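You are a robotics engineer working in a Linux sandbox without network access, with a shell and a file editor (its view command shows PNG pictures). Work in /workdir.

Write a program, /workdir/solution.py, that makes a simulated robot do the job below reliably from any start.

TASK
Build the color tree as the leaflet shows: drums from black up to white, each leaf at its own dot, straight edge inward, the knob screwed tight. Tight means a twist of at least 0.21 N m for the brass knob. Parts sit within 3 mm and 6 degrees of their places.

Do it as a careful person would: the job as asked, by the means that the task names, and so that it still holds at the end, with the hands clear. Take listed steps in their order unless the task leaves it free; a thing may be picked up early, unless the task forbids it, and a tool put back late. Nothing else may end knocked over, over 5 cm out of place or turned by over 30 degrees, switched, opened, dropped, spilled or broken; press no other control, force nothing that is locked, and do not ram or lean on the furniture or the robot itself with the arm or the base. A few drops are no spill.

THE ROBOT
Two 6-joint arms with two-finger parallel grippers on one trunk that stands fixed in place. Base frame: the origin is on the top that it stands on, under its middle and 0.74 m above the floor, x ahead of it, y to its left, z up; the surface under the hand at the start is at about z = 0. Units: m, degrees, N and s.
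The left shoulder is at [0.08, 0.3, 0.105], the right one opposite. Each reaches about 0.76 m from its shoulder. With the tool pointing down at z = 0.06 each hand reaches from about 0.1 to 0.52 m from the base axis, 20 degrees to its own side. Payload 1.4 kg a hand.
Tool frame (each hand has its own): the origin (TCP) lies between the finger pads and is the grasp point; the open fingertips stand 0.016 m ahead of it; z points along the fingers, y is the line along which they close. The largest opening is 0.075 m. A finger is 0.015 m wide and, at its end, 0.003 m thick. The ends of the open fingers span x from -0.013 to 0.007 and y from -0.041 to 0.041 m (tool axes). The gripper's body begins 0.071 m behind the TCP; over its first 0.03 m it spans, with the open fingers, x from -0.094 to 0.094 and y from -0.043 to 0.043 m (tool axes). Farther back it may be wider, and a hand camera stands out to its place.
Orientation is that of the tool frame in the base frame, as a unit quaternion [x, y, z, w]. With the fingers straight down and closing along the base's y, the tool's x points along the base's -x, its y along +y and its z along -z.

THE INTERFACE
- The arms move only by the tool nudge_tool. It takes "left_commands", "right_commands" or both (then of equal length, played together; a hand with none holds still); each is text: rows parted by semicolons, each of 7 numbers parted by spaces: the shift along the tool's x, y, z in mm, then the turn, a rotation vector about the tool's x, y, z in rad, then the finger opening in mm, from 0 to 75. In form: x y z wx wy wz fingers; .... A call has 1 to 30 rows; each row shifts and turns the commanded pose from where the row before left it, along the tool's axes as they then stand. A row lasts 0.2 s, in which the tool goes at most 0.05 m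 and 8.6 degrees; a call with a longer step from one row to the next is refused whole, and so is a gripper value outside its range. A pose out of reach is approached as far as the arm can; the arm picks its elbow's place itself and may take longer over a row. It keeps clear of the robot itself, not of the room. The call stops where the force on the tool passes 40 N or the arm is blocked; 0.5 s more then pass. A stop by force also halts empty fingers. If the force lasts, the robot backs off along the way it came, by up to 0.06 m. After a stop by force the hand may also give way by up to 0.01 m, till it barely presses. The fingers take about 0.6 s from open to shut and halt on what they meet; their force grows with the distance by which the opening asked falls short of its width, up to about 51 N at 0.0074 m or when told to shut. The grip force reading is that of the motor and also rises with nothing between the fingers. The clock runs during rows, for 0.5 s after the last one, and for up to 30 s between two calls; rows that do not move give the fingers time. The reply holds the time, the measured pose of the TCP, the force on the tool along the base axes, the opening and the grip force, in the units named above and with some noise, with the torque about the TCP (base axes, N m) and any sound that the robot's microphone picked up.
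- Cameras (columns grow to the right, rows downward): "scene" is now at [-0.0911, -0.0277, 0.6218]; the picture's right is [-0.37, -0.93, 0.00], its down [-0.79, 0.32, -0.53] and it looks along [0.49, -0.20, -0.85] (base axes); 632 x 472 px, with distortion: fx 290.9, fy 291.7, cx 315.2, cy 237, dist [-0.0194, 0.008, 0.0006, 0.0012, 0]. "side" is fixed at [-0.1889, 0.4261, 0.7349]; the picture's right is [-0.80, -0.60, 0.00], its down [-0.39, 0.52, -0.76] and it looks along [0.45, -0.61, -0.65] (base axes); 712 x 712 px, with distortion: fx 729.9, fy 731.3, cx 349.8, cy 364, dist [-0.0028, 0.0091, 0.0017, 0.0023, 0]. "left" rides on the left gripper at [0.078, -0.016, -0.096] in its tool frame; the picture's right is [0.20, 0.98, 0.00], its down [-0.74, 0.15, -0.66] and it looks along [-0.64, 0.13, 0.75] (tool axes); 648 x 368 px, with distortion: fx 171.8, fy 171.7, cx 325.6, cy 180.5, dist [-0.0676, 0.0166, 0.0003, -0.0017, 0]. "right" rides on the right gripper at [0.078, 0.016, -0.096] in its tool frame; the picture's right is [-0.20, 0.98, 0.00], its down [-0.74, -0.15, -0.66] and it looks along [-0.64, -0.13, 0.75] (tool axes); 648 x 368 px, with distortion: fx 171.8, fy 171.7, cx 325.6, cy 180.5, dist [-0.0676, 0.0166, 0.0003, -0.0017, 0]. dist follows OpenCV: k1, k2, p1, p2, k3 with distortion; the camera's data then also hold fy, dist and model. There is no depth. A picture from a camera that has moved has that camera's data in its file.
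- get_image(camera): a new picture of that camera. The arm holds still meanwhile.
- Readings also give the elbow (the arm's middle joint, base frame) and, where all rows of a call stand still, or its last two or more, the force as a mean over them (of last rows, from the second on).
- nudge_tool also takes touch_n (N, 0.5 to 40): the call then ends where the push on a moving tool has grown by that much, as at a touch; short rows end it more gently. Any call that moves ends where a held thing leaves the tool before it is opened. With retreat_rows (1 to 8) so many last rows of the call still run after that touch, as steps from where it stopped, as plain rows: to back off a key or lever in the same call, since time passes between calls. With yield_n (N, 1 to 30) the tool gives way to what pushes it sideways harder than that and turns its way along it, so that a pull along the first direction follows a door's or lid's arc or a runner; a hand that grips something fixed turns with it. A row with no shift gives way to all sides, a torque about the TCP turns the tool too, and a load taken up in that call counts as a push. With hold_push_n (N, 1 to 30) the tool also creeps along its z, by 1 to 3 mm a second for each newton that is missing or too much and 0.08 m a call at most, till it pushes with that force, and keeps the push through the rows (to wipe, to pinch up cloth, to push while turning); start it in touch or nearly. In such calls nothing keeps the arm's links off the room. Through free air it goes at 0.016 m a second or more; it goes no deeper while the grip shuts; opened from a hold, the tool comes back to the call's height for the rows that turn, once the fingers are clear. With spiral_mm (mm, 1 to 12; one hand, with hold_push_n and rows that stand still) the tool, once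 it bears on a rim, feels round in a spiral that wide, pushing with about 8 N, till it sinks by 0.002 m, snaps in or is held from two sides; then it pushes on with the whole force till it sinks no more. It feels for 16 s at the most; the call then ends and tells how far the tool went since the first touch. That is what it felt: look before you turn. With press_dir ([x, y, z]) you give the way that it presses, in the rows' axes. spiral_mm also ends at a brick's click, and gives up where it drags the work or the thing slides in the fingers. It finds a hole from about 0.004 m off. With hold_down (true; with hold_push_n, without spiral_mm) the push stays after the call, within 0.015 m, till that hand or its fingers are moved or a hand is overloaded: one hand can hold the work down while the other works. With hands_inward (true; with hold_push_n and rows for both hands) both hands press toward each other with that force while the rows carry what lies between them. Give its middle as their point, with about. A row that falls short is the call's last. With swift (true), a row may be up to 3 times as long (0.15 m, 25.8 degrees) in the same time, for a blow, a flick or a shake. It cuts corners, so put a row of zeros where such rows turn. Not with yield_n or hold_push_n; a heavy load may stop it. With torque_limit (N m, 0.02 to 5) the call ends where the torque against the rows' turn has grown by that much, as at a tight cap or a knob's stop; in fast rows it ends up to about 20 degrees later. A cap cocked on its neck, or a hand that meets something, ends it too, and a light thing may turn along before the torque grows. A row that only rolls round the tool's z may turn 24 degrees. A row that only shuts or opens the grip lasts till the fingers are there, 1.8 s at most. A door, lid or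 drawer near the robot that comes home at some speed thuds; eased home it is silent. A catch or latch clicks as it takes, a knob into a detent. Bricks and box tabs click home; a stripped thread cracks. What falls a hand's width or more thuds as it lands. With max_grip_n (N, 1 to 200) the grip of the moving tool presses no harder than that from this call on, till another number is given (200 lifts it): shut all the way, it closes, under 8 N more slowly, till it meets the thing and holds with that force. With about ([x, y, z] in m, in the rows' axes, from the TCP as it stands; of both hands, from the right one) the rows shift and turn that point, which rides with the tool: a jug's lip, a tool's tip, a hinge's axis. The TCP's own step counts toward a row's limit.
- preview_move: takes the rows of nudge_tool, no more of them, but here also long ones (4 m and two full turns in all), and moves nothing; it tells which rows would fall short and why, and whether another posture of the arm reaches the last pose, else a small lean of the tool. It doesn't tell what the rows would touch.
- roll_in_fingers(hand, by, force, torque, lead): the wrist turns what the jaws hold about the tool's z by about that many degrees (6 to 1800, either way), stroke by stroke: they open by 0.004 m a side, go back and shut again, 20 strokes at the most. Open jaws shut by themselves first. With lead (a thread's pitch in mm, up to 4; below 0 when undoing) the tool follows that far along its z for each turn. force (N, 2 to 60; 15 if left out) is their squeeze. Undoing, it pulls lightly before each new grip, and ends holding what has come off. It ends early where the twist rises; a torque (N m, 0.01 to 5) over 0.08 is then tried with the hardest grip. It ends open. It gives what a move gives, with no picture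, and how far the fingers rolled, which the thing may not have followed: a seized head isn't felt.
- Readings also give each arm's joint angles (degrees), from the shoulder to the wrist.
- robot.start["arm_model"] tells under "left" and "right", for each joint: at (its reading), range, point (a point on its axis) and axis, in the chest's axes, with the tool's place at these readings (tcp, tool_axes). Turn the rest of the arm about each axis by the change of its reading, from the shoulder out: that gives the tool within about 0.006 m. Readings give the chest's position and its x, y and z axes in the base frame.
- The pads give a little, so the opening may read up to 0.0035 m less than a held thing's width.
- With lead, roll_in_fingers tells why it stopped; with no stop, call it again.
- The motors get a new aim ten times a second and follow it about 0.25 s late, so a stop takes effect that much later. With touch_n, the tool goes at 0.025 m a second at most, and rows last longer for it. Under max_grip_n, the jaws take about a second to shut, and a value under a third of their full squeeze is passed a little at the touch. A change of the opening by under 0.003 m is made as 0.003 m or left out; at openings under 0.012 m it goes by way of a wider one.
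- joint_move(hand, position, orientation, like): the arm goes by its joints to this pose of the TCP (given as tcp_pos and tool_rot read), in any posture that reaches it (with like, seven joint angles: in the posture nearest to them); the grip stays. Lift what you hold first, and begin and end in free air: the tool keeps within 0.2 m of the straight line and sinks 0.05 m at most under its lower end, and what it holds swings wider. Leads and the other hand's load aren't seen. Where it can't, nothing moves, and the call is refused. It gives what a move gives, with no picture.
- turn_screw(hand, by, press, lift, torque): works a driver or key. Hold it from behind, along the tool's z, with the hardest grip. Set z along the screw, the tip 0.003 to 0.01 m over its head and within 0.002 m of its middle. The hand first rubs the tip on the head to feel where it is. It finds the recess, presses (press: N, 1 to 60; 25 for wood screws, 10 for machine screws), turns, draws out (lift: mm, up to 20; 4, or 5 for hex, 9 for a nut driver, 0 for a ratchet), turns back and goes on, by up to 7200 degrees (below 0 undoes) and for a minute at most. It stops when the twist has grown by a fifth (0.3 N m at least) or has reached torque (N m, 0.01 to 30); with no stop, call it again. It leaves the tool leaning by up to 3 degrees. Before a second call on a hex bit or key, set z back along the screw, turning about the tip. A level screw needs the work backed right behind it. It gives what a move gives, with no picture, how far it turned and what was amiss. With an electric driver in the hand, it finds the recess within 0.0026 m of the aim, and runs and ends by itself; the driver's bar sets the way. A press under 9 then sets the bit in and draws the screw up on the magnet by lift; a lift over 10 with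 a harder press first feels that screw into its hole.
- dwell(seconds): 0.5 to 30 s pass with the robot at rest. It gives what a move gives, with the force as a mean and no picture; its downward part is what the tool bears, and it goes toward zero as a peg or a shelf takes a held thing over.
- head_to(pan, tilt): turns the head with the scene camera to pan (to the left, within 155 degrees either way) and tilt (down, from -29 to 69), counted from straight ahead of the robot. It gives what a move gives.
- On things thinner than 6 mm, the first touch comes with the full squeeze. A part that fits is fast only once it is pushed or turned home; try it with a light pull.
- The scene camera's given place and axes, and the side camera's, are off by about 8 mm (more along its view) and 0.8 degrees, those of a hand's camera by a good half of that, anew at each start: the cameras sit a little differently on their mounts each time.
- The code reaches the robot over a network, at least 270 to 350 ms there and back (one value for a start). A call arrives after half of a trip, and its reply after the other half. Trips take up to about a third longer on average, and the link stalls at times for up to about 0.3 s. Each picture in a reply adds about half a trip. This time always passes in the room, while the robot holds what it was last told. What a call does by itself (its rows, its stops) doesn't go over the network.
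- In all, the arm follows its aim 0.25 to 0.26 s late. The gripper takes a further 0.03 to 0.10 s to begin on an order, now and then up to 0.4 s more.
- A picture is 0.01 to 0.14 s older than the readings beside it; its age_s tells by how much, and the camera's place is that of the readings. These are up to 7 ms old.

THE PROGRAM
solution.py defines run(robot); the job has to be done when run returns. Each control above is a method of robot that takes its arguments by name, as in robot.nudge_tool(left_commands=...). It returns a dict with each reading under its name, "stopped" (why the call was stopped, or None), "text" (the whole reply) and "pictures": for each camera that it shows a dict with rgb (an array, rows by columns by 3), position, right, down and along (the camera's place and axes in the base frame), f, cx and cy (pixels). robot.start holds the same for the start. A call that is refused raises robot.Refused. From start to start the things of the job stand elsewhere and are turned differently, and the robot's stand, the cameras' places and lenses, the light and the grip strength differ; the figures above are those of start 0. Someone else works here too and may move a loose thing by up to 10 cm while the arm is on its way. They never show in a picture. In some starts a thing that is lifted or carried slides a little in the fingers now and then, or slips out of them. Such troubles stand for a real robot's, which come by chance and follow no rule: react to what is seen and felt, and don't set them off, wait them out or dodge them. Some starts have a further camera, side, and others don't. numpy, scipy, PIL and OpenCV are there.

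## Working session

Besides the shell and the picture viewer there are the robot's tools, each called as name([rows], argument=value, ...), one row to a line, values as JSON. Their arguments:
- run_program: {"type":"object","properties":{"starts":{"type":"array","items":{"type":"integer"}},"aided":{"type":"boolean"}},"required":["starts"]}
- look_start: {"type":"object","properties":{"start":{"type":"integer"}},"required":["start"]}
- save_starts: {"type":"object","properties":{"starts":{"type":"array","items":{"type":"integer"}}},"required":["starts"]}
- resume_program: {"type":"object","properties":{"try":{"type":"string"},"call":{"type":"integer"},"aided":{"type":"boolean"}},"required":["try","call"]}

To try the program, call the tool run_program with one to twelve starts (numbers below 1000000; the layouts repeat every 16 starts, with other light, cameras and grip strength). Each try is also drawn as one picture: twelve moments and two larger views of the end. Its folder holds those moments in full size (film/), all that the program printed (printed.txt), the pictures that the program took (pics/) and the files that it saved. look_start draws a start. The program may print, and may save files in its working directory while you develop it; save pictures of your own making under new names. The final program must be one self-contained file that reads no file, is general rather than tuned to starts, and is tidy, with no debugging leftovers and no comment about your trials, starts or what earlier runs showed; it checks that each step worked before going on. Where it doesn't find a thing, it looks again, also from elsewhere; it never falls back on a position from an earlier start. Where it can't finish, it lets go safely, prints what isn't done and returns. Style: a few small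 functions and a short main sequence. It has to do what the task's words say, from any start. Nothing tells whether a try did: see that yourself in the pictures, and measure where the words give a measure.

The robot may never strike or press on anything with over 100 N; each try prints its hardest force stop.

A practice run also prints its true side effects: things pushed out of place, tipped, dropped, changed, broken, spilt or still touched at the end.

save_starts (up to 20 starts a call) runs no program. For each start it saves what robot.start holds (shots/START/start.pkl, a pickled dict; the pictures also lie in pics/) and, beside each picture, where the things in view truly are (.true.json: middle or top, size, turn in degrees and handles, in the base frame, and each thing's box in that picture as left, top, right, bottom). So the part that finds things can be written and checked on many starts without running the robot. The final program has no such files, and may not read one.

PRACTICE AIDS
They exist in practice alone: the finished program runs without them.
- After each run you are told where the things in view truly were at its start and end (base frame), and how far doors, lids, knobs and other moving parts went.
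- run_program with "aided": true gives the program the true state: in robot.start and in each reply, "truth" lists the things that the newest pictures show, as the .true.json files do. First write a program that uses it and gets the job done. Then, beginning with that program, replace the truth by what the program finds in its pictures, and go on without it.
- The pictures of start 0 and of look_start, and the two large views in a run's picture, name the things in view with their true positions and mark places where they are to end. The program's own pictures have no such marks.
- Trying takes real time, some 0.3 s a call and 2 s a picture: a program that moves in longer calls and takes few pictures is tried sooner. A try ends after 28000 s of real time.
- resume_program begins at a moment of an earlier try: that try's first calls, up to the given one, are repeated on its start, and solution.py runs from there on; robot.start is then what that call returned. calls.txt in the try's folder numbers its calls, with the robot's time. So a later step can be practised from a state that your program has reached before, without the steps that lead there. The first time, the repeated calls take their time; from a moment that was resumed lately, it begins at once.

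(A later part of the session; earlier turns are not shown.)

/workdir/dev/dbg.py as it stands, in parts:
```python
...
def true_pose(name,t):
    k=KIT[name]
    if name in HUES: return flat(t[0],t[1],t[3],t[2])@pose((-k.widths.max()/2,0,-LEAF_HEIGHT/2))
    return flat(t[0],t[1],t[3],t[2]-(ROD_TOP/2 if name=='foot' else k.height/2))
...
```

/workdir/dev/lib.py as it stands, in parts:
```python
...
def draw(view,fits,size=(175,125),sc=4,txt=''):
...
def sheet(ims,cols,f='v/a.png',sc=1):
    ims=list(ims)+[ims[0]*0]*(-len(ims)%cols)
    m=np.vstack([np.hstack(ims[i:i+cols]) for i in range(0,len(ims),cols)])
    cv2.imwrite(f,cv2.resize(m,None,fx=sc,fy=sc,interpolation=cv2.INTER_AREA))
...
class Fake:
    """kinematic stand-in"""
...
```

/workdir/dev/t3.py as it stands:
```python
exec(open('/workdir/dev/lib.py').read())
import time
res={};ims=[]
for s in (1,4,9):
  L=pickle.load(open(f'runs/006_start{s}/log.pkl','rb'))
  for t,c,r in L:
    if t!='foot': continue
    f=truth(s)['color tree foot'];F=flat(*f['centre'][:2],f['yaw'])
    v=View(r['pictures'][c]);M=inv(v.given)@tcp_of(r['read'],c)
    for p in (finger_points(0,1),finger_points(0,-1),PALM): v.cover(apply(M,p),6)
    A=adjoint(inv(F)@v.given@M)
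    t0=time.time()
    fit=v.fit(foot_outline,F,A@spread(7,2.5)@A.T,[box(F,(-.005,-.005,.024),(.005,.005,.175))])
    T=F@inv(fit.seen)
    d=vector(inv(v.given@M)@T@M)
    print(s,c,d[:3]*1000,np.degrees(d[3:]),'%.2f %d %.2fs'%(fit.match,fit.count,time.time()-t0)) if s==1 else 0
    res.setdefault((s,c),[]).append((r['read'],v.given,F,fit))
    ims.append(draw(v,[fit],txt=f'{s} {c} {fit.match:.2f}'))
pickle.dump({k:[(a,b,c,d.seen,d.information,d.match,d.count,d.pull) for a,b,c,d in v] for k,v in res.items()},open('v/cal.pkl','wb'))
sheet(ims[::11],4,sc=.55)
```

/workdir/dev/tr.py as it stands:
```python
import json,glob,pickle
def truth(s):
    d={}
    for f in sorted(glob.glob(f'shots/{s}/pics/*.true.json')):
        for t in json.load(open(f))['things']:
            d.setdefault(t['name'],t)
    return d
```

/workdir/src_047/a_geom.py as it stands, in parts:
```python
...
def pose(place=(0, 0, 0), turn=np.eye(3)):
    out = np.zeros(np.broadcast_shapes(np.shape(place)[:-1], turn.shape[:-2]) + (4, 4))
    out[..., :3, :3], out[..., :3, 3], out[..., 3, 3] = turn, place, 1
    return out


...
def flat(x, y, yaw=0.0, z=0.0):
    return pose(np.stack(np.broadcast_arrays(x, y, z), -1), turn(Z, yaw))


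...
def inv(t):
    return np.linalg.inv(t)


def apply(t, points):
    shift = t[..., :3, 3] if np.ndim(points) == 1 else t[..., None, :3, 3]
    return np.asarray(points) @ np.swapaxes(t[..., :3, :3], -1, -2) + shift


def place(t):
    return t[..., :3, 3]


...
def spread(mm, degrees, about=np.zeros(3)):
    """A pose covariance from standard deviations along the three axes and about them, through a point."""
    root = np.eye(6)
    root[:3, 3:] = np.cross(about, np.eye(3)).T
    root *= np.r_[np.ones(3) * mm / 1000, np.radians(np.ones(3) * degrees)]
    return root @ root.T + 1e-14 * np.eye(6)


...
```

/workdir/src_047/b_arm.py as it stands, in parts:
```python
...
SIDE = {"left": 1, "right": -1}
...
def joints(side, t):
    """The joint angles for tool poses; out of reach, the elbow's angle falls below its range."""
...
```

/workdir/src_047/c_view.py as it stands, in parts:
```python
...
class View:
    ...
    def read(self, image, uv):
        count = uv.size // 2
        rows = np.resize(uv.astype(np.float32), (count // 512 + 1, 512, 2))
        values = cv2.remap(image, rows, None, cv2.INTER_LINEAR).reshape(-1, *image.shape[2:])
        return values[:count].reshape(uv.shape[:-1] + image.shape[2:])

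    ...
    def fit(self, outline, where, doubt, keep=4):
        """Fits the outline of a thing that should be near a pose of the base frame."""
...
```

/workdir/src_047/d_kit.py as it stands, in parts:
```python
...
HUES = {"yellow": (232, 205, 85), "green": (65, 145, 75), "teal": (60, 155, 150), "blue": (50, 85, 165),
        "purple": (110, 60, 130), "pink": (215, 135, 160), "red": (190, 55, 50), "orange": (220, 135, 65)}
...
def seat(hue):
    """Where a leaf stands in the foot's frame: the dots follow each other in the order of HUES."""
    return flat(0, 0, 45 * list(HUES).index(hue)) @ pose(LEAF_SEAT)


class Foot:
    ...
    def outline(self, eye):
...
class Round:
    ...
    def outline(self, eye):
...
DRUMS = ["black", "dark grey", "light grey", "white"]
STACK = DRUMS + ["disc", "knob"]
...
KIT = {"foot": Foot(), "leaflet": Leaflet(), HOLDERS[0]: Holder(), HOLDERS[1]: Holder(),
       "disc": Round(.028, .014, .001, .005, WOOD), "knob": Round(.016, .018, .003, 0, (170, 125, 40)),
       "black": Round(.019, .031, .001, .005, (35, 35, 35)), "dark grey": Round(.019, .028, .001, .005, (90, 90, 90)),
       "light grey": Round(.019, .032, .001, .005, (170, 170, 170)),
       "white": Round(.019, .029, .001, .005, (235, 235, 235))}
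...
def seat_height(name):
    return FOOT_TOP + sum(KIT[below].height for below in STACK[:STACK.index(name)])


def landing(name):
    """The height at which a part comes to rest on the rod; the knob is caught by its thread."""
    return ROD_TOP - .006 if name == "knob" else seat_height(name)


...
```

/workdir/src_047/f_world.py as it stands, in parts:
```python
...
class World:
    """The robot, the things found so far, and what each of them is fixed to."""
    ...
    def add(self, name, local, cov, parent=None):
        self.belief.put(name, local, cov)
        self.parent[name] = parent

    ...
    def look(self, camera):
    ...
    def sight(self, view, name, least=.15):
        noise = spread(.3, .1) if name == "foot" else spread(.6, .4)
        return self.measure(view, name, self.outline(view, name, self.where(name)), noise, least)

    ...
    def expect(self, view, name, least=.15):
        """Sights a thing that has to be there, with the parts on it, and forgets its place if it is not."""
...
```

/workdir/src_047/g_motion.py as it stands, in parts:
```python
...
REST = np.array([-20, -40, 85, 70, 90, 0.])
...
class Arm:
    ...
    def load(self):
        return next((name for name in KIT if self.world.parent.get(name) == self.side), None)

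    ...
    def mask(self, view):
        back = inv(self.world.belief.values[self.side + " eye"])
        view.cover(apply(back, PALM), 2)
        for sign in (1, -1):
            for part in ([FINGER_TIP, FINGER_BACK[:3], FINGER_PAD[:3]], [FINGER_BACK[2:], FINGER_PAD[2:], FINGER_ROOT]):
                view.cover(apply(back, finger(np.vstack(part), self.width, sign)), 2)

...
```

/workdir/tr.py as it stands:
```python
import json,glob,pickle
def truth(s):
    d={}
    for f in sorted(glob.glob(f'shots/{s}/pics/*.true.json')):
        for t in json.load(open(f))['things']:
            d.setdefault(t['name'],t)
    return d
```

```bash
cd /workdir && cmp solution.py solution_047.py && echo same && cat > dev/chk.py <<'E'
"""chk.py FILE: rows 'start fx fy fyaw' + x y yaw for green red purple yellow blue pink orange teal (mm, deg)"""
import sys,numpy as np
ANG=dict(green=45,red=270,purple=180,yellow=0,blue=135,pink=225,orange=315,teal=90)
for l in open(sys.argv[1]):
    v=np.array(l.split(),float);f=v[1:4];L=v[4:].reshape(8,3)
    a=np.radians(f[2]+np.array(list(ANG.values())));r=np.array([66]*7+[55.5])
    d=L[:,:2]-f[:2]-r[:,None]*np.c_[np.cos(a),np.sin(a)]
    e=np.hypot(*d.T);dy=(L[:,2]-np.degrees(a)+180)%360-180;k=e.argmax()
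    print(int(v[0]),'worst',list(ANG)[k],f'{e[k]:.1f} mm (out {d[k]@[np.cos(a[k]),np.sin(a[k])]:.1f} side {d[k]@[-np.sin(a[k]),np.cos(a[k])]:.1f})','yaw',abs(dy).max().round(),e.round(1))
E
cat > /tmp/r047.txt <<'E'
166 407 -12 -104 441 -68 -59 343 4 166 422 52 76 391 -76 -104 463 22 31 372 44 121 350 -46 -149 461 -25 -14
167 285 -160 -160 257 -220 -115 263 -99 110 347 -138 20 223 -183 -160 345 -188 -25 314 -101 65 226 -132 155 304 -212 -70
168 247 -96 -78 302 -132 -33 182 -110 -168 233 -32 102 260 -161 -78 283 -41 57 193 -58 147 210 -152 -123 301 -85 12
169 350 -88 -137 348 -154 -92 305 -40 133 398 -43 43 302 -133 -137 416 -91 -2 353 -22 88 284 -86 178 388 -129 -47
170 232 -193 154 169 -215 -161 260 -134 65 291 -222 -26 172 -164 154 253 -255 -71 294 -171 19 210 -131 109 208 -243 -116
171 372 -6 -130 378 -71 -85 322 37 140 414 45 50 330 -56 -130 438 0 5 366 60 95 306 -11 -175 414 -41 -40
172 247 -188 159 186 -214 -156 270 -127 69 308 -212 -21 185 -164 159 273 -248 -66 309 -164 24 220 -127 114 226 -239 -111
173 176 -60 125 111 -49 170 230 -22 35 214 -114 -54 140 -5 125 165 -125 -100 241 -71 -10 187 5 80 131 -92 -145
174 296 156 -21 357 183 24 272 95 -111 235 180 159 358 132 -21 270 216 114 236 129 -156 323 96 -66 316 208 69
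175 243 -182 -165 210 -239 -120 226 -119 105 306 -166 15 179 -199 -165 300 -216 -30 277 -126 60 186 -149 150 257 -236 -75
176 276 -170 -164 245 -228 -119 258 -107 106 340 -152 16 213 -188 -164 334 -202 -29 308 -112 61 219 -138 151 292 -223 -74
177 353 24 -132 357 -42 -87 304 69 138 397 73 48 309 -25 -132 419 28 3 350 90 93 287 21 -177 395 -13 -42
E
python3 dev/chk.py /tmp/r047.txt
```

```text
same
166 worst pink 1.2 mm (out 0.0 side 1.2) yaw 0.0 [0.6 0.1 1.  0.1 0.6 1.2 0.4 0.5]
167 worst pink 1.4 mm (out -0.3 side -1.3) yaw 0.0 [0.2 1.2 0.6 0.4 0.2 1.4 0.8 0.2]
168 worst pink 2.5 mm (out -0.0 side -2.5) yaw 0.0 [0.4 0.5 0.6 0.8 0.4 2.5 1.2 0.6]
169 worst blue 0.7 mm (out 0.1 side -0.7) yaw 0.0 [0.3 0.3 0.3 0.3 0.7 0.7 0.3 0.4]
170 worst red 1.0 mm (out -0.7 side 0.7) yaw 1.0 [0.8 1.  0.3 0.7 0.6 0.7 0.7 0.3]
171 worst teal 0.8 mm (out -0.8 side 0.2) yaw 0.0 [0.8 0.8 0.6 0.7 0.4 0.4 0.8 0.8]
172 worst pink 3.3 mm (out 0.4 side -3.3) yaw 0.0 [1.1 0.9 0.7 0.5 0.9 3.3 0.7 1.4]
173 worst yellow 2.1 mm (out -0.3 side -2.1) yaw 1.0 [0.5 0.2 0.2 2.1 0.5 0.5 0.5 0.5]
174 worst blue 0.9 mm (out -0.6 side -0.7) yaw 0.0 [0.7 0.7 0.7 0.5 0.9 0.3 0.3 0.2]
175 worst pink 1.5 mm (out -0.5 side -1.4) yaw 0.0 [0.2 0.8 1.3 0.3 1.  1.5 0.2 0.5]
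176 worst green 1.0 mm (out -0.2 side 1.0) yaw 0.0 [1.  0.5 0.6 0.5 0.3 0.3 0.7 0.8]
177 worst red 0.8 mm (out 0.5 side -0.7) yaw 0.0 [0.6 0.8 0.2 0.2 0.6 0.5 0.5 0.8]
```

View /workdir/runs/047_start172/film.png

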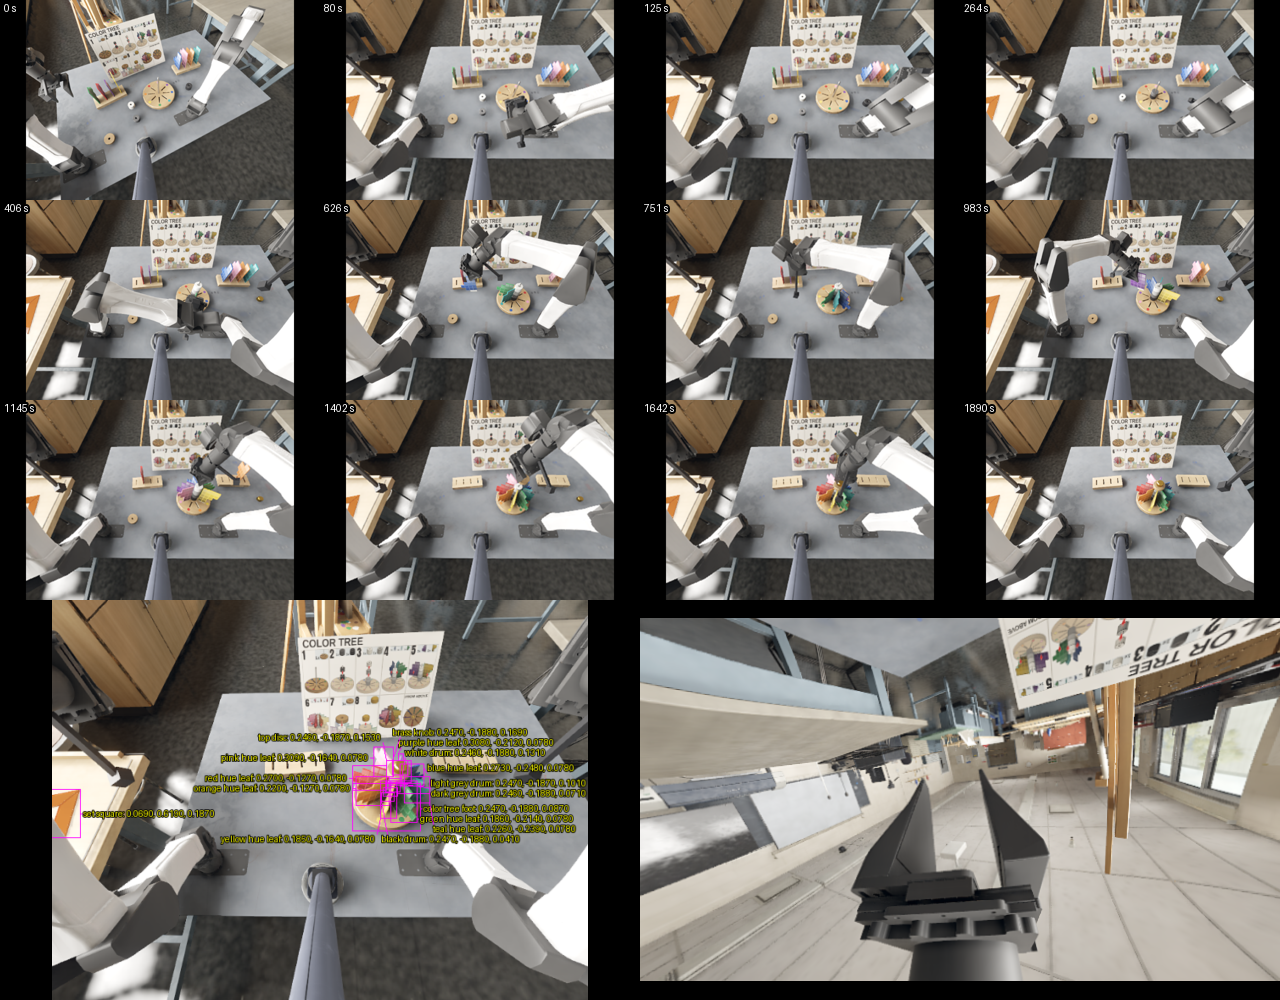

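```bash
cd /workdir && cat /tmp/t3.py | head -70; ls runs/047_start172/pics/*.png | sed 's/.*\///; s/.png//' | sort -n | tail -110 | tr '\n' ' '
```

```text
exec(open('/workdir/dev/lib.py').read())
note=say=debug_fit=debug_look=lambda *a,**k:None
def loadp(f):
    p=json.load(open(f+'.json'));p['rgb']=cv2.imread(f+'.png')[...,::-1];return p
for st in map(int,sys.argv[1:]):
    P=f'runs/044_start{st}/pics/'
    names={int(f.split('/')[-1].split('_')[0]):f[:-4] for f in glob.glob(P+'*.png')}
    cam=lambda n:names.get(n,'_').split('_')[-1]
    done=[];rows=[]
    for n in sorted(names):
        if not(n>150 and cam(n)=='scene' and cam(n+1) in SIDE and cam(n+1)==cam(n+2)==cam(n+4)==cam(n+6)): continue
        side=cam(n+1);w=World(Fake(0));arm=w.arms[side]
        pics=[loadp(names[n+k]) for k in (2,4,6)]
        def look(p):
            w.robot.get_image=lambda camera:{'pictures':{camera:p}};return w.look(side)
        def setup(hue,F,cov):
            w.belief.put(side+' errors',np.zeros(12),np.eye(12)*.03**2);w.belief.put(side,np.eye(4),DRIFT);w.add(side+' eye',arm.mount,spread(.1,.02),side)
            for h in HUES: w.parent.pop(h,None)
            w.add('foot',F,cov)
            for d in DRUMS: w.add(d,pose(Z*landing(d)),spread([.5,.5,1],.5),'foot')
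            for h in done: w.add(h,seat(h),spread([.5,.3,.5],[1,1,.5]),'foot')
            w.add(hue,inv(outer_grip(hue)),spread(1,1),side)
        T=View(pics[2]).given@inv(arm.mount);c=pose(TAB_OUTER*X);best=[]
        for hue in HUES:
            if hue in done[:-1]: continue
            F=T@inv(seat(hue)@pose((-.002,0,.02))@c@pose(turn=turn(Y,8))@inv(c)@outer_grip(hue))
            setup(hue,F,spread(1,1));v=look(pics[2]);f=v.fit(w.outline(v,'foot',F),F,spread(6,2),4);best.append((f.score,hue,v.pose@f.seen))
        _,hue,F0=max(best,key=lambda b:b[0])
        rel=lambda F,T:inv(F@seat(hue))@T
        yw=lambda R:bearing(-R[:3,1])-90
        R0=rel(F0,T);out=f'{hue[:3]}{side[0]} {yw(R0):+.1f}'
        for e in (0,4,-4):
            about=seat(hue)@c
            setup(hue,F0@about@flat(0,0,e)@inv(about),spread([2,2,.3],[.1,.1,2]))
            try:
                for p in pics: w.expect(look(p),'foot')
                R=rel(w.where('foot'),arm.tool());tab=apply(inv(outer_grip(hue)),.02*X)
                d=(apply(R,tab)-apply(R0,tab))*1000
                out+=f' [{yw(R):+.1f} {d[0]:+.1f} {d[1]:+.1f}]'
            except Trouble: out+=' [lost]'
        if hue not in done: done.append(hue)
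        rows.append(out)
    print(st);print('\n'.join(rows),flush=True)
315_left 316_left 318_left 320_left 329_left 334_right 343_right 347_right 349_right 351_right 357_scene 358_right 360_left 362_left 364_left 366_left 370_right 373_scene 374_left 375_left 377_left 379_left 388_left 392_right 401_right 404_right 413_right 416_right 418_right 420_right 426_scene 427_right 429_left 431_left 433_left 435_left 439_right 442_scene 443_left 444_left 446_left 448_left 457_left 460_right 462_right 465_right 471_scene 472_right 474_left 476_left 478_left 480_left 484_right 487_scene 488_left 489_left 491_left 493_left 502_left 505_right 515_right 518_right 520_right 522_right 528_scene 529_right 531_left 533_left 535_left 537_left 541_right 544_scene 545_left 546_left 548_left 550_left 559_left 562_right 564_right 566_right 573_scene 574_right 576_left 578_left 580_left 582_left 586_right 589_scene 590_left 591_left 593_left 595_left 604_left 609_right 611_right 613_right 615_right 619_right 621_right 627_right 631_right 633_right 635_right 637_right 639_right 642_right 644_right 650_right 652_right 655_right 
```

```bash
cd /workdir && for d in runs/0{25,26,30,32}_*; do if [ -f $d/log.txt ]; then echo "$(basename $d) $(grep -h '\] believed' $d/log.txt | cut -d']' -f2 | cut -c1-90) |$(grep -h '\] true ' $d/log.txt | cut -d']' -f2| cut -c1-56)"; fi; done | head -50
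```

```text
025_start64  believed ye0.6 gr0.5 te0.1 bl0.2 pu0.2 pi0.4 re0.5 or0.1 retakes 0 | set green 0.645 [ 0.  -0.  -0.4  0.1  0.5 -0. 
 set blue 0.057 [-0.1 -0.  -0.3 -0.2 -0.  -0.2
 set teal 0.538 [ 0.1 -0.1 -0.2 -0.2  0.4 -0.2
 set purple 0.227 [ 0.1  0.1 -0.1 -0.   0.1 -0. 
 set yellow 0.502 [ 0.1  0.  -0.3 -0.2  0.3  0.1
 set red 0.465 [ 0.  -0.1 -0.3 -0.2  0.4 -0.2
 set orange 0.271 [ 0.1  0.1 -0.3 -0.2 -0.2 -0.1
 set pink 1.114 [ 0. -0. -0. -0.  1.  0.
 true ye0.8 gr0.3 te0.5 bl0.3 pu0.6 pi0.3 re0.6 or0.3 [0
025_start67  believed ye0.3 gr0.2 te0.7 bl0.4 pu0.0 pi0.2 re0.1 or0.1 retakes 0 | set blue 0.240 [-0.1  0.  -0.4  0.1 -0.4 -0.2
 set teal 0.716 [-0.  -0.  -0.7 -0.3  0.6 -0.1
 set green 1.513 [-0.  -0.1 -0.3 -1.1  0.9 -0.1
 set yellow 0.967 [-0.1  0.   0.1 -0.7 -1.6  0.1
 set purple 0.226 [ 0.1 -0.  -0.3  0.1 -0.1 -0.1
 set red 0.108 [-0.  -0.  -0.1 -0.  -0.2  0.1
 set pink 0.532 [ 0.   0.  -0.1  0.4 -0.2 -0.1
 set orange 0.533 [ 0.2  0.  -0.3 -0.1  0.3  0.1
 true ye0.3 gr0.3 te0.1 bl0.3 pu0.3 pi0.3 re0.3 or0.3 [0
025_start68  believed ye0.1 gr0.0 te0.4 bl0.3 pu0.5 pi0.5 re0.3 or0.3 retakes 0 | set green 0.790 [ 0.  -0.  -0.3  0.1  0.6  0.2
 set blue 0.296 [-0.  -0.  -0.2 -0.2  0.   0.1
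 set teal 0.994 [ 0.1  0.  -0.1 -0.6  0.6 -0.2
 set purple 0.347 [-0.2  0.  -0.4 -0.1  0.4  0.1
 set yellow 0.940 [ 0.1 -0.1  0.1 -0.6  0.1  0.3
 set orange 0.506 [ 0.2  0.  -0.2 -0.5 -0.1 -0.2
 set pink 0.111 [-0.   0.  -0.3 -0.1  0.1 -0. 
 set red 0.105 [-0.1 -0.  -0.1  0.2 -0.5  0.2
 true ye0.6 gr0.3 te0.7 bl1.0 pu0.9 pi1.2 re0.9 or0.7 [0
025_start69  believed ye0.5 gr0.1 te0.0 bl0.4 pu0.4 pi0.5 re0.4 or0.3 retakes 0 | set blue 0.285 [-0.1  0.  -0.5 -0.3 -0.3 -0.1
 set teal 0.300 [-0.1 -0.  -0.3 -0.1  0.3  0. 
 set green 0.503 [ 0.3 -0.1 -0.5  0.3 -0.  -0.1
 set purple 0.538 [-0.1 -0.1 -0.2 -0.2  0.6 -0.1
 set yellow 0.312 [ 0.3  0.1 -0.1  0.2  0.   0.2
 set red 0.358 [-0.  -0.1 -0.5  0.3 -0.   0.1
 set orange 0.408 [ 0.1  0.1 -0.3 -0.   0.3 -0.1
 set pink 0.000 [ 0. -0.  0.  0.  0.  0.
 true ye0.3 gr0.9 te0.0 bl0.6 pu0.7 pi0.6 re0.3 or0.6 [0
025_start70  believed ye0.3 gr0.1 te0.0 bl0.2 pu0.0 pi0.2 re0.2 or0.6 retakes 0 | set green 1.099 [ 0.   0.  -0.2  0.4  0.9 -0. 
 set blue 0.282 [ 0.  -0.  -0.1 -0.4 -0.1 -0.1
 set teal 0.627 [ 0.  -0.  -0.4 -0.2  0.5 -0. 
 set purple 0.281 [-0.2 -0.1 -0.2 -0.   0.4  0.1
 set yellow 1.448 [ 0.3 -0.1  0.2 -0.7  0.4  0.8
 set orange 0.802 [-0.   0.  -0.2  0.1  0.7 -0.1
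 set pink 0.061 [-0.   0.  -0.3  0.2 -0.1  0.1
 set red 0.284 [-0.1  0.   0.   0.4 -0.6  0.2
 true ye0.7 gr0.0 te0.5 bl1.0 pu0.9 pi1.4 re1.1 or1.0 [0
025_start71  believed ye0.1 gr0.5 te0.1 bl0.1 pu0.1 pi0.9 re0.5 or0.2 retakes 0 | set green 0.259 [ 0.3 -0.1 -0.4  0.1 -0.1 -0. 
 set teal 0.597 [ 0.3  0.   0.1 -0.5 -0.  -0.1
 set blue 0.125 [-0.   0.  -0.3  0.  -0.1 -0.2
 set purple 0.175 [ 0.  -0.   0.2 -0.3 -0.3 -0.2
 set yellow 0.380 [ 0.2 -0.   0.  -0.5 -0.7 -0.2
```

```bash
cd /workdir && cat > /tmp/t5.py <<'E'
exec(open('/workdir/dev/lib.py').read())
import os
n=0
for d in sorted(glob.glob('runs/0[23][0256]_*')):
    if not os.path.exists(d+'/views.pkl') or d[5:8] not in ('025','026','030','032'): continue
    V=pickle.load(open(d+'/views.pkl','rb'));n+=1
    for h in HUES:
        seq=[]
        for v in V:
            t,f=v['truth'].get(NAMES[h]),v['truth'].get(NAMES['foot'])
            if v['parent'].get(h)=='foot' and t and f:
                F=true_pose('foot',f);F[2,3]=0;m=KIT[h].corners.max(0)/2
                e=(apply(inv(F@seat(h)),np.array(t[:3]))-m)*1000
                b=(apply(inv(seat(h))@v['values'][h],m)-m)*1000
                stage=sum(v['parent'].get(k)=='foot' for k in [*HUES,'disc','knob'])
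                seq.append((v['n'],stage,round(f[3]),t[4],e[0],e[1],b[1]))
        if seq and max(s[3] for s in seq)>=2:
            out=[seq[0]]+[b for a,b in zip(seq,seq[1:]) if abs(a[3]-b[3])>=1]+[seq[-1]]
            print(d[5:],h,' '.join(f'[n{s[0]} k{s[1]} yaw{s[2]} tilt{s[3]:.0f} {s[4]:.1f},{s[5]:.1f} b{s[6]:.1f}]' for s in out[:4]+out[4:][-1:]))
print(n,'runs')
E
python3 /tmp/t5.py 2>&1 | cut -c1-290 | head -40
```

```text
025_start75 red [n162 k7 yaw-97 tilt2 0.2,2.1 b0.0] [n164 k7 yaw-131 tilt1 -0.2,-1.1 b2.2] [n208 k10 yaw-132 tilt1 -0.1,0.1 b0.6]
025_start77 orange [n151 k6 yaw104 tilt2 -0.1,1.1 b0.0] [n153 k6 yaw147 tilt1 0.7,1.2 b1.7] [n208 k10 yaw-165 tilt1 0.4,-0.9 b-0.5]
026_start90 teal [n105 k2 yaw12 tilt3 0.2,2.5 b0.0] [n107 k2 yaw56 tilt1 -0.0,0.0 b1.7] [n152 k2 yaw55 tilt1 0.5,0.2 b-0.3]
030_start102 green [n64 k1 yaw179 tilt1 -0.2,-1.0 b-0.0] [n66 k1 yaw59 tilt3 -0.3,3.2 b-0.6] [n102 k3 yaw59 tilt1 0.2,1.0 b-0.0] [n208 k10 yaw-100 tilt1 0.8,-0.4 b-0.3]
030_start104 yellow [n119 k4 yaw89 tilt2 -1.0,2.1 b0.0] [n137 k5 yaw112 tilt1 -0.5,-0.6 b1.2] [n213 k10 yaw-74 tilt1 0.5,-0.3 b0.2]
030_start85 pink [n146 k6 yaw-74 tilt1 0.2,0.1 b-0.0] [n164 k7 yaw-151 tilt2 -0.1,2.3 b0.7] [n184 k8 yaw-151 tilt1 -0.5,0.1 b-0.0] [n214 k10 yaw-151 tilt1 0.5,0.3 b-0.3]
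030_start90 red [n182 k7 yaw154 tilt2 0.2,-1.1 b0.0] [n212 k10 yaw154 tilt1 0.6,0.2 b-1.6] [n215 k10 yaw153 tilt1 -0.3,0.9 b-1.6]
030_start95 yellow [n121 k4 yaw103 tilt1 -0.3,0.2 b0.0] [n123 k4 yaw-17 tilt3 0.2,2.5 b-0.5] [n161 k6 yaw102 tilt1 0.3,-0.8 b0.0] [n231 k10 yaw-162 tilt1 0.1,-0.4 b-0.3]
032_start112 green [n62 k1 yaw57 tilt1 0.5,0.2 b-0.0] [n116 k4 yaw118 tilt3 0.5,1.5 b0.6] [n120 k4 yaw118 tilt1 0.1,-0.7 b-0.0] [n206 k10 yaw-151 tilt1 0.5,0.3 b0.5]
032_start117 purple [n110 k4 yaw57 tilt2 -0.0,-2.5 b0.0] [n114 k4 yaw57 tilt1 -0.3,-0.2 b0.0] [n210 k10 yaw-142 tilt1 -0.4,-0.5 b-0.4]
032_start121 purple [n135 k5 yaw-148 tilt2 -20.5,48.2 b0.0] [n167 k7 yaw-148 tilt1 -20.5,48.2 b1.8] [n203 k10 yaw176 tilt1 -20.2,47.3 b0.2]
032_start123 green [n76 k2 yaw129 tilt1 0.4,-0.1 b-0.0] [n112 k4 yaw-80 tilt3 -0.1,3.4 b0.3] [n118 k4 yaw-141 tilt1 0.4,-0.1 b-0.0] [n213 k10 yaw-96 tilt1 -0.6,-0.2 b-0.7]
46 runs
```

```bash
cd /workdir && cat > /tmp/t6.py <<'E'
exec(open('/workdir/dev/lib.py').read())
note=say=debug_fit=debug_look=lambda *a,**k:None
def loadp(f):
    p=json.load(open(f+'.json'));p['rgb']=cv2.imread(f+'.png')[...,::-1];return p
st,first,fx,fy,fyaw=map(int,sys.argv[1:6]);hue=sys.argv[6]
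P=f'runs/047_start{st}/pics/'
names={int(f.split('/')[-1].split('_')[0]):f[:-4] for f in glob.glob(P+'*.png')}
w=World(Fake(0));ims=[]
for n in sorted(names):
    if n<first: continue
    cam=names[n].split('_')[-1];p=loadp(names[n]);v=View(p);v.camera=cam
    F=flat(fx/1000,fy/1000,fyaw)
    w.add('foot',F,spread(1,1))
    for d in DRUMS: w.add(d,pose(Z*landing(d)),spread([.5,.5,1],.5),'foot')
    for h in HUES: w.add(h,seat(h),spread(.3,1),'foot')
    for s,a in w.arms.items(): a.angles=REST;a.width=.03
    if cam in SIDE: w.arms[cam].mask(v)
    O=np.vstack([w.outline(v,'foot',F)]+[np.c_[apply(seat(h),o[:,:3]),o[:,3:6]@seat(h)[:3,:3].T,o[:,6:9]@seat(h)[:3,:3].T,o[:,9:]] for h in HUES if h!=hue for o in [w.outline(v,h,F@seat(h))]])
    f=v.fit(O,F,spread(5,1.5,apply(inv(F),place(v.pose)))+spread(2,1),4)
    if f.match<.15: print(n,cam,'no tree',round(f.match,2),f.count);continue
    v.pose=F@inv(f.seen)
    g=v.fit(w.outline(v,hue,F@seat(hue)),F@seat(hue),2*spread([.4,.3,.3],[2.5,.5,.5]))
    if g.information is None: print(n,cam,'hidden');continue
    m=KIT[hue].corners.max(0)/2;e=(apply(inv(F@seat(hue))@v.pose@g.seen,m)-m)*1000
    print(n,cam,f'tree {f.match:.2f}/{f.count}',hue,f'{g.match:.2f}/{g.count} side {e[1]:.1f}');ims.append(draw(v,[g],(90,75),3,f'{n} {e[1]:.1f}'))
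sheet(ims[-20:],5)
E
python3 /tmp/t6.py 172 515 247 -188 159 pink 2>&1 | head -60
```

```text
515 right tree 0.20/325 pink 0.18/30 side -3.5
518 right no tree 0.14 21
520 right no tree 0 0
522 right no tree 0 0
528 scene tree 0.23/427 pink 0.20/35 side -2.5
529 right no tree 0.0 17
531 left tree 0.15/234 pink 0.03/54 side -0.2
533 left tree 0.16/212 pink 0.07/75 side 0.1
535 left tree 0.15/213 pink 0.06/72 side -0.2
537 left no tree 0.13 214
541 right no tree 0.0 33
544 scene tree 0.22/427 pink 0.28/35 side -2.4
545 left no tree 0.11 184
546 left no tree 0.12 184
548 left no tree 0.13 182
550 left no tree 0.13 163
559 left tree 0.25/185 pink 0.09/44 side -2.8
562 right no tree 0 0
564 right no tree 0 0
566 right no tree 0 0
573 scene tree 0.27/427 pink 0.21/35 side -2.8
574 right no tree 0 0
576 left tree 0.22/268 pink 0.03/55 side -0.1
578 left tree 0.20/261 pink 0.03/59 side 0.5
580 left tree 0.22/246 pink 0.09/75 side -3.1
582 left tree 0.21/250 pink 0.11/75 side -3.1
586 right no tree 0 0
589 scene tree 0.26/427 pink 0.21/35 side -2.8
590 left hidden
591 left hidden
593 left hidden
595 left hidden
604 left hidden
609 right no tree 0 0
611 right no tree 0 0
613 right no tree 0 0
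615 right no tree 0 0
619 right tree 0.36/352 pink 0.01/32 side -0.3
621 right tree 0.34/346 pink 0.05/29 side -0.1
627 right tree 0.31/338 pink 0.11/31 side -3.6
631 right no tree 0 0
633 right no tree 0 0
635 right no tree 0 0
637 right no tree 0 0
639 right no tree 0 0
642 right tree 0.35/351 pink 0.00/31 side 0.5
644 right tree 0.33/349 pink 0.01/29 side -0.4
650 right tree 0.33/344 pink 0.07/31 side -3.3
652 right tree 0.34/280 pink 0.35/33 side -3.5
655 right tree 0.31/265 pink 0.26/30 side -3.4
```

```bash
cd /workdir && cat > /tmp/t7.py <<'E'
exec(open('/workdir/dev/lib.py').read())
note=say=debug_fit=debug_look=lambda *a,**k:None
ORD='green red purple yellow blue pink orange teal'.split()
rng=np.random.default_rng(0);ims=[]
for l in open('/tmp/r047.txt'):
    r=np.array(l.split(),float);st=int(r[0]);F=flat(r[1]/1000,r[2]/1000,r[3]);L=dict(zip(ORD,r[4:].reshape(8,3)))
    P=f'runs/047_start{st}/'
    f=max(glob.glob(P+'pics/*_scene.json'),key=lambda f:int(f.split('/')[-1].split('_')[0]))
    p=json.load(open(f));p['rgb']=cv2.imread(glob.glob(P+'film/11_*')[0])[...,::-1]
    w=World(Fake(0));w.robot.get_image=lambda camera:{'pictures':{camera:p}}
    for a in w.arms.values(): a.angles=REST
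    w.add('foot',F,spread([.5,.5,.2],[.1,.1,.4]))
    for d in STACK: w.add(d,pose(Z*seat_height(d)),spread([.5,.5,1],.5),'foot')
    for h in HUES: w.add(h,seat(h),spread(.3,[1,.4,.3]),'foot')
    v=w.look('scene')
    try: w.expect(v,'foot')
    except Trouble: print(st,'lost');continue
    out=''
    for h in HUES: w.add(h,seat(h),spread(.3,[2.5,.4,.3]),'foot')
    for h in HUES:
        g=w.sight(v,h);m=KIT[h].corners.max(0)/2
        e=(apply(inv(seat(h))@w.belief.values[h],m)-m)[1]*1000;t=apply(inv(F@seat(h)),np.r_[L[h][:2]/1000,.078])[1]*1000
        out+=f' {h[:2]} {e:+.1f}/{t:+.1f}({g.match:.2f})'
    print(st,out,flush=True)
E
python3 /tmp/t7.py 2>&1 | head -30
```

```text
166 lost
167  ye +0.0/+0.4(0.12) gr -0.0/-0.0(0.13) te -1.0/+0.1(0.18) bl +0.0/-0.0(0.76) pu +0.0/-0.5(0.14) pi -0.0/-1.3(0.14) re +2.4/-0.2(0.20) or +0.0/-0.4(0.16)
168 lost
169 lost
170 lost
171 lost
172 lost
173 lost
174 lost
175 lost
176 lost
177 lost
```

```bash
cd /workdir && python3 - <<'E'
import cv2,glob
for st in (172,168):
    a=cv2.imread(glob.glob(f'runs/047_start{st}/film/11_*')[0]);f=max(glob.glob(f'runs/047_start{st}/pics/*_scene.png'),key=lambda f:int(f.split('/')[-1].split('_')[0]));print(a.shape,cv2.imread(f).shape,f)
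E
ls runs/047_start168/pics/*scene.png | sed 's/.*\///; s/.png//' | sort -n | tr '\n' ' '
```

```text
(400, 640, 3) (472, 632, 3) runs/047_start172/pics/589_scene.png
(400, 640, 3) (472, 632, 3) runs/047_start168/pics/610_scene.png
000_scene 008_scene 028_scene 045_scene 054_scene 056_scene 175_scene 192_scene 236_scene 254_scene 298_scene 315_scene 333_scene 361_scene 378_scene 394_scene 421_scene 438_scene 477_scene 494_scene 537_scene 553_scene 593_scene 610_scene 
```

```bash
cd /workdir && cat > /tmp/t7.py <<'E'
exec(open('/workdir/dev/lib.py').read())
note=say=debug_fit=debug_look=lambda *a,**k:None
ORD='green red purple yellow blue pink orange teal'.split()
ims=[]
num=lambda f:int(f.split('/')[-1].split('_')[0])
for l in open('/tmp/r047.txt'):
    r=np.array(l.split(),float);st=int(r[0]);F=flat(r[1]/1000,r[2]/1000,r[3]);L=dict(zip(ORD,r[4:].reshape(8,3)))
    P=f'runs/047_start{st}/'
    for f in sorted(glob.glob(P+'pics/*_scene.json'),key=num)[-1:]:
        p=json.load(open(f));p['rgb']=cv2.imread(f[:-4]+'png')[...,::-1]
        w=World(Fake(0));w.robot.get_image=lambda camera:{'pictures':{camera:p}}
        for a in w.arms.values(): a.angles=REST
        for g in glob.glob(P+f'pics/{num(f)+1}_*.json'):
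            a=w.arms[g.split('_')[-1][:-5]];a.angles=joints(a.side,View(json.load(open(g))|dict(rgb=np.zeros((8,8,3)))).given@inv(a.mount))
        w.add('foot',F,spread([2,2,.2],[.1,.1,1.5]))
        for d in DRUMS: w.add(d,pose(Z*seat_height(d)),spread([.5,.5,1],.5),'foot')
        for h in HUES: w.add(h,seat(h),spread(.3,[1,.4,.3]),'foot')
        v=w.look('scene')
        try: w.expect(v,'foot',.1)
        except Trouble: print(st,'lost');continue
        out='';fits=[]
        for h in HUES:
            w.add(h,seat(h),spread(.3,[2.5,.4,.3]),'foot')
            g=w.sight(v,h);m=KIT[h].corners.max(0)/2;fits.append(g)
            e=(apply(inv(seat(h))@w.belief.values[h],m)-m)[1]*1000;t=apply(inv(F@seat(h)),np.r_[L[h][:2]/1000,.078])[1]*1000
            out+=f' {h[:2]} {e:+.1f}/{t:+.1f}({g.match:.2f}/{g.count})'
        print(st,out,flush=True);ims.append(draw(v,fits,(110,110),3,str(st)))
sheet(ims,4)
E
python3 /tmp/t7.py 2>&1 | head -30
```

```text
166  ye +0.0/-0.0(0.00/0) gr -0.3/+0.3(0.38/19) te +0.0/+0.4(0.35/23) bl +0.3/+0.3(0.49/19) pu +0.0/+0.9(0.00/0) pi -0.0/+1.2(0.00/0) re +0.0/-0.0(0.00/0) or +0.0/-0.2(0.00/0)
167  ye +0.2/+0.4(0.19/77) gr +0.4/-0.0(0.34/46) te -0.3/+0.1(0.51/27) bl +0.1/-0.0(0.48/30) pu -0.1/-0.5(0.39/36) pi -0.0/-1.3(0.09/42) re -0.1/-0.2(0.55/76) or -0.0/-0.4(0.27/77)
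168  ye -0.0/-0.8(0.63/36) gr -0.2/-0.2(0.32/40) te -0.3/-0.5(0.47/29) bl -0.3/-0.2(0.36/44) pu +0.2/+0.4(0.44/60) pi -0.5/-2.5(0.26/77) re +0.4/+0.2(0.16/39) or +0.0/-0.5(0.11/38)
169  ye +0.0/+0.2(0.21/14) gr +0.5/+0.3(0.40/40) te -1.2/-0.2(0.31/25) bl -0.6/-0.7(0.33/36) pu -0.4/+0.2(0.35/32) pi -0.1/-0.7(0.39/36) re +0.8/+0.2(0.45/16) or +0.0/+0.3(0.34/11)
170  ye +0.4/+0.2(0.25/77) gr +2.4/+0.3(0.22/77) te +0.1/+0.3(0.41/32) bl +0.1/-0.3(0.37/37) pu -0.4/-0.2(0.29/37) pi +0.1/+0.6(0.35/35) re -0.4/+0.7(0.41/43) or -2.1/+0.6(0.20/56)
171  ye +0.0/-0.0(0.00/0) gr -0.5/+0.3(0.37/38) te -1.2/+0.2(0.45/26) bl -0.3/+0.2(0.24/31) pu -0.5/+0.6(0.33/32) pi +1.2/+0.2(0.42/21) re +0.0/-0.8(0.00/0) or +0.0/-0.8(0.00/0)
172  ye -0.0/-0.2(0.22/77) gr +0.4/-1.1(0.22/77) te +0.0/-1.3(0.43/33) bl -0.1/-0.7(0.36/37) pu -0.1/-0.5(0.25/38) pi -2.6/-3.3(0.21/35) re +0.2/+0.4(0.44/35) or -2.9/-0.1(0.22/45)
173  ye -3.1/-2.1(0.31/77) gr +0.1/+0.5(0.27/77) te -0.0/+0.4(0.31/67) bl +0.3/+0.5(0.47/53) pu -0.2/+0.2(0.39/43) pi -0.1/+0.5(0.36/39) re -0.1/+0.2(0.48/43) or +0.0/+0.5(0.15/46)
174  ye +0.5/-0.2(0.64/32) gr +0.3/-0.1(0.26/35) te +0.0/-0.0(0.48/26) bl -0.4/-0.7(0.32/47) pu -0.3/-0.5(0.29/73) pi -0.0/+0.3(0.09/77) re -1.3/-0.5(0.41/76) or -2.1/+0.3(0.17/43)
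175  ye +0.0/-0.1(0.15/77) gr -0.0/-0.1(0.31/46) te +0.4/-0.5(0.48/28) bl +0.1/-0.9(0.34/37) pu -0.2/-0.9(0.35/37) pi -0.0/-1.4(0.09/43) re +0.1/+0.1(0.44/76) or +2.3/-0.1(0.23/77)
176  ye +0.1/-0.1(0.19/77) gr +0.5/+1.0(0.38/47) te +0.7/+0.8(0.55/26) bl -0.1/+0.1(0.40/34) pu -0.3/-0.3(0.40/36) pi -0.0/+0.1(0.10/40) re -0.2/-0.1(0.47/76) or -0.5/-0.4(0.30/77)
177  ye +2.9/+0.1(0.16/41) gr -1.1/+0.5(0.28/40) te +0.5/+0.6(0.38/26) bl -0.4/+0.5(0.34/23) pu -1.0/+0.1(0.17/34) pi +1.6/-0.5(0.45/20) re +0.0/-0.7(0.00/0) or +0.0/-0.5(0.00/0)
```

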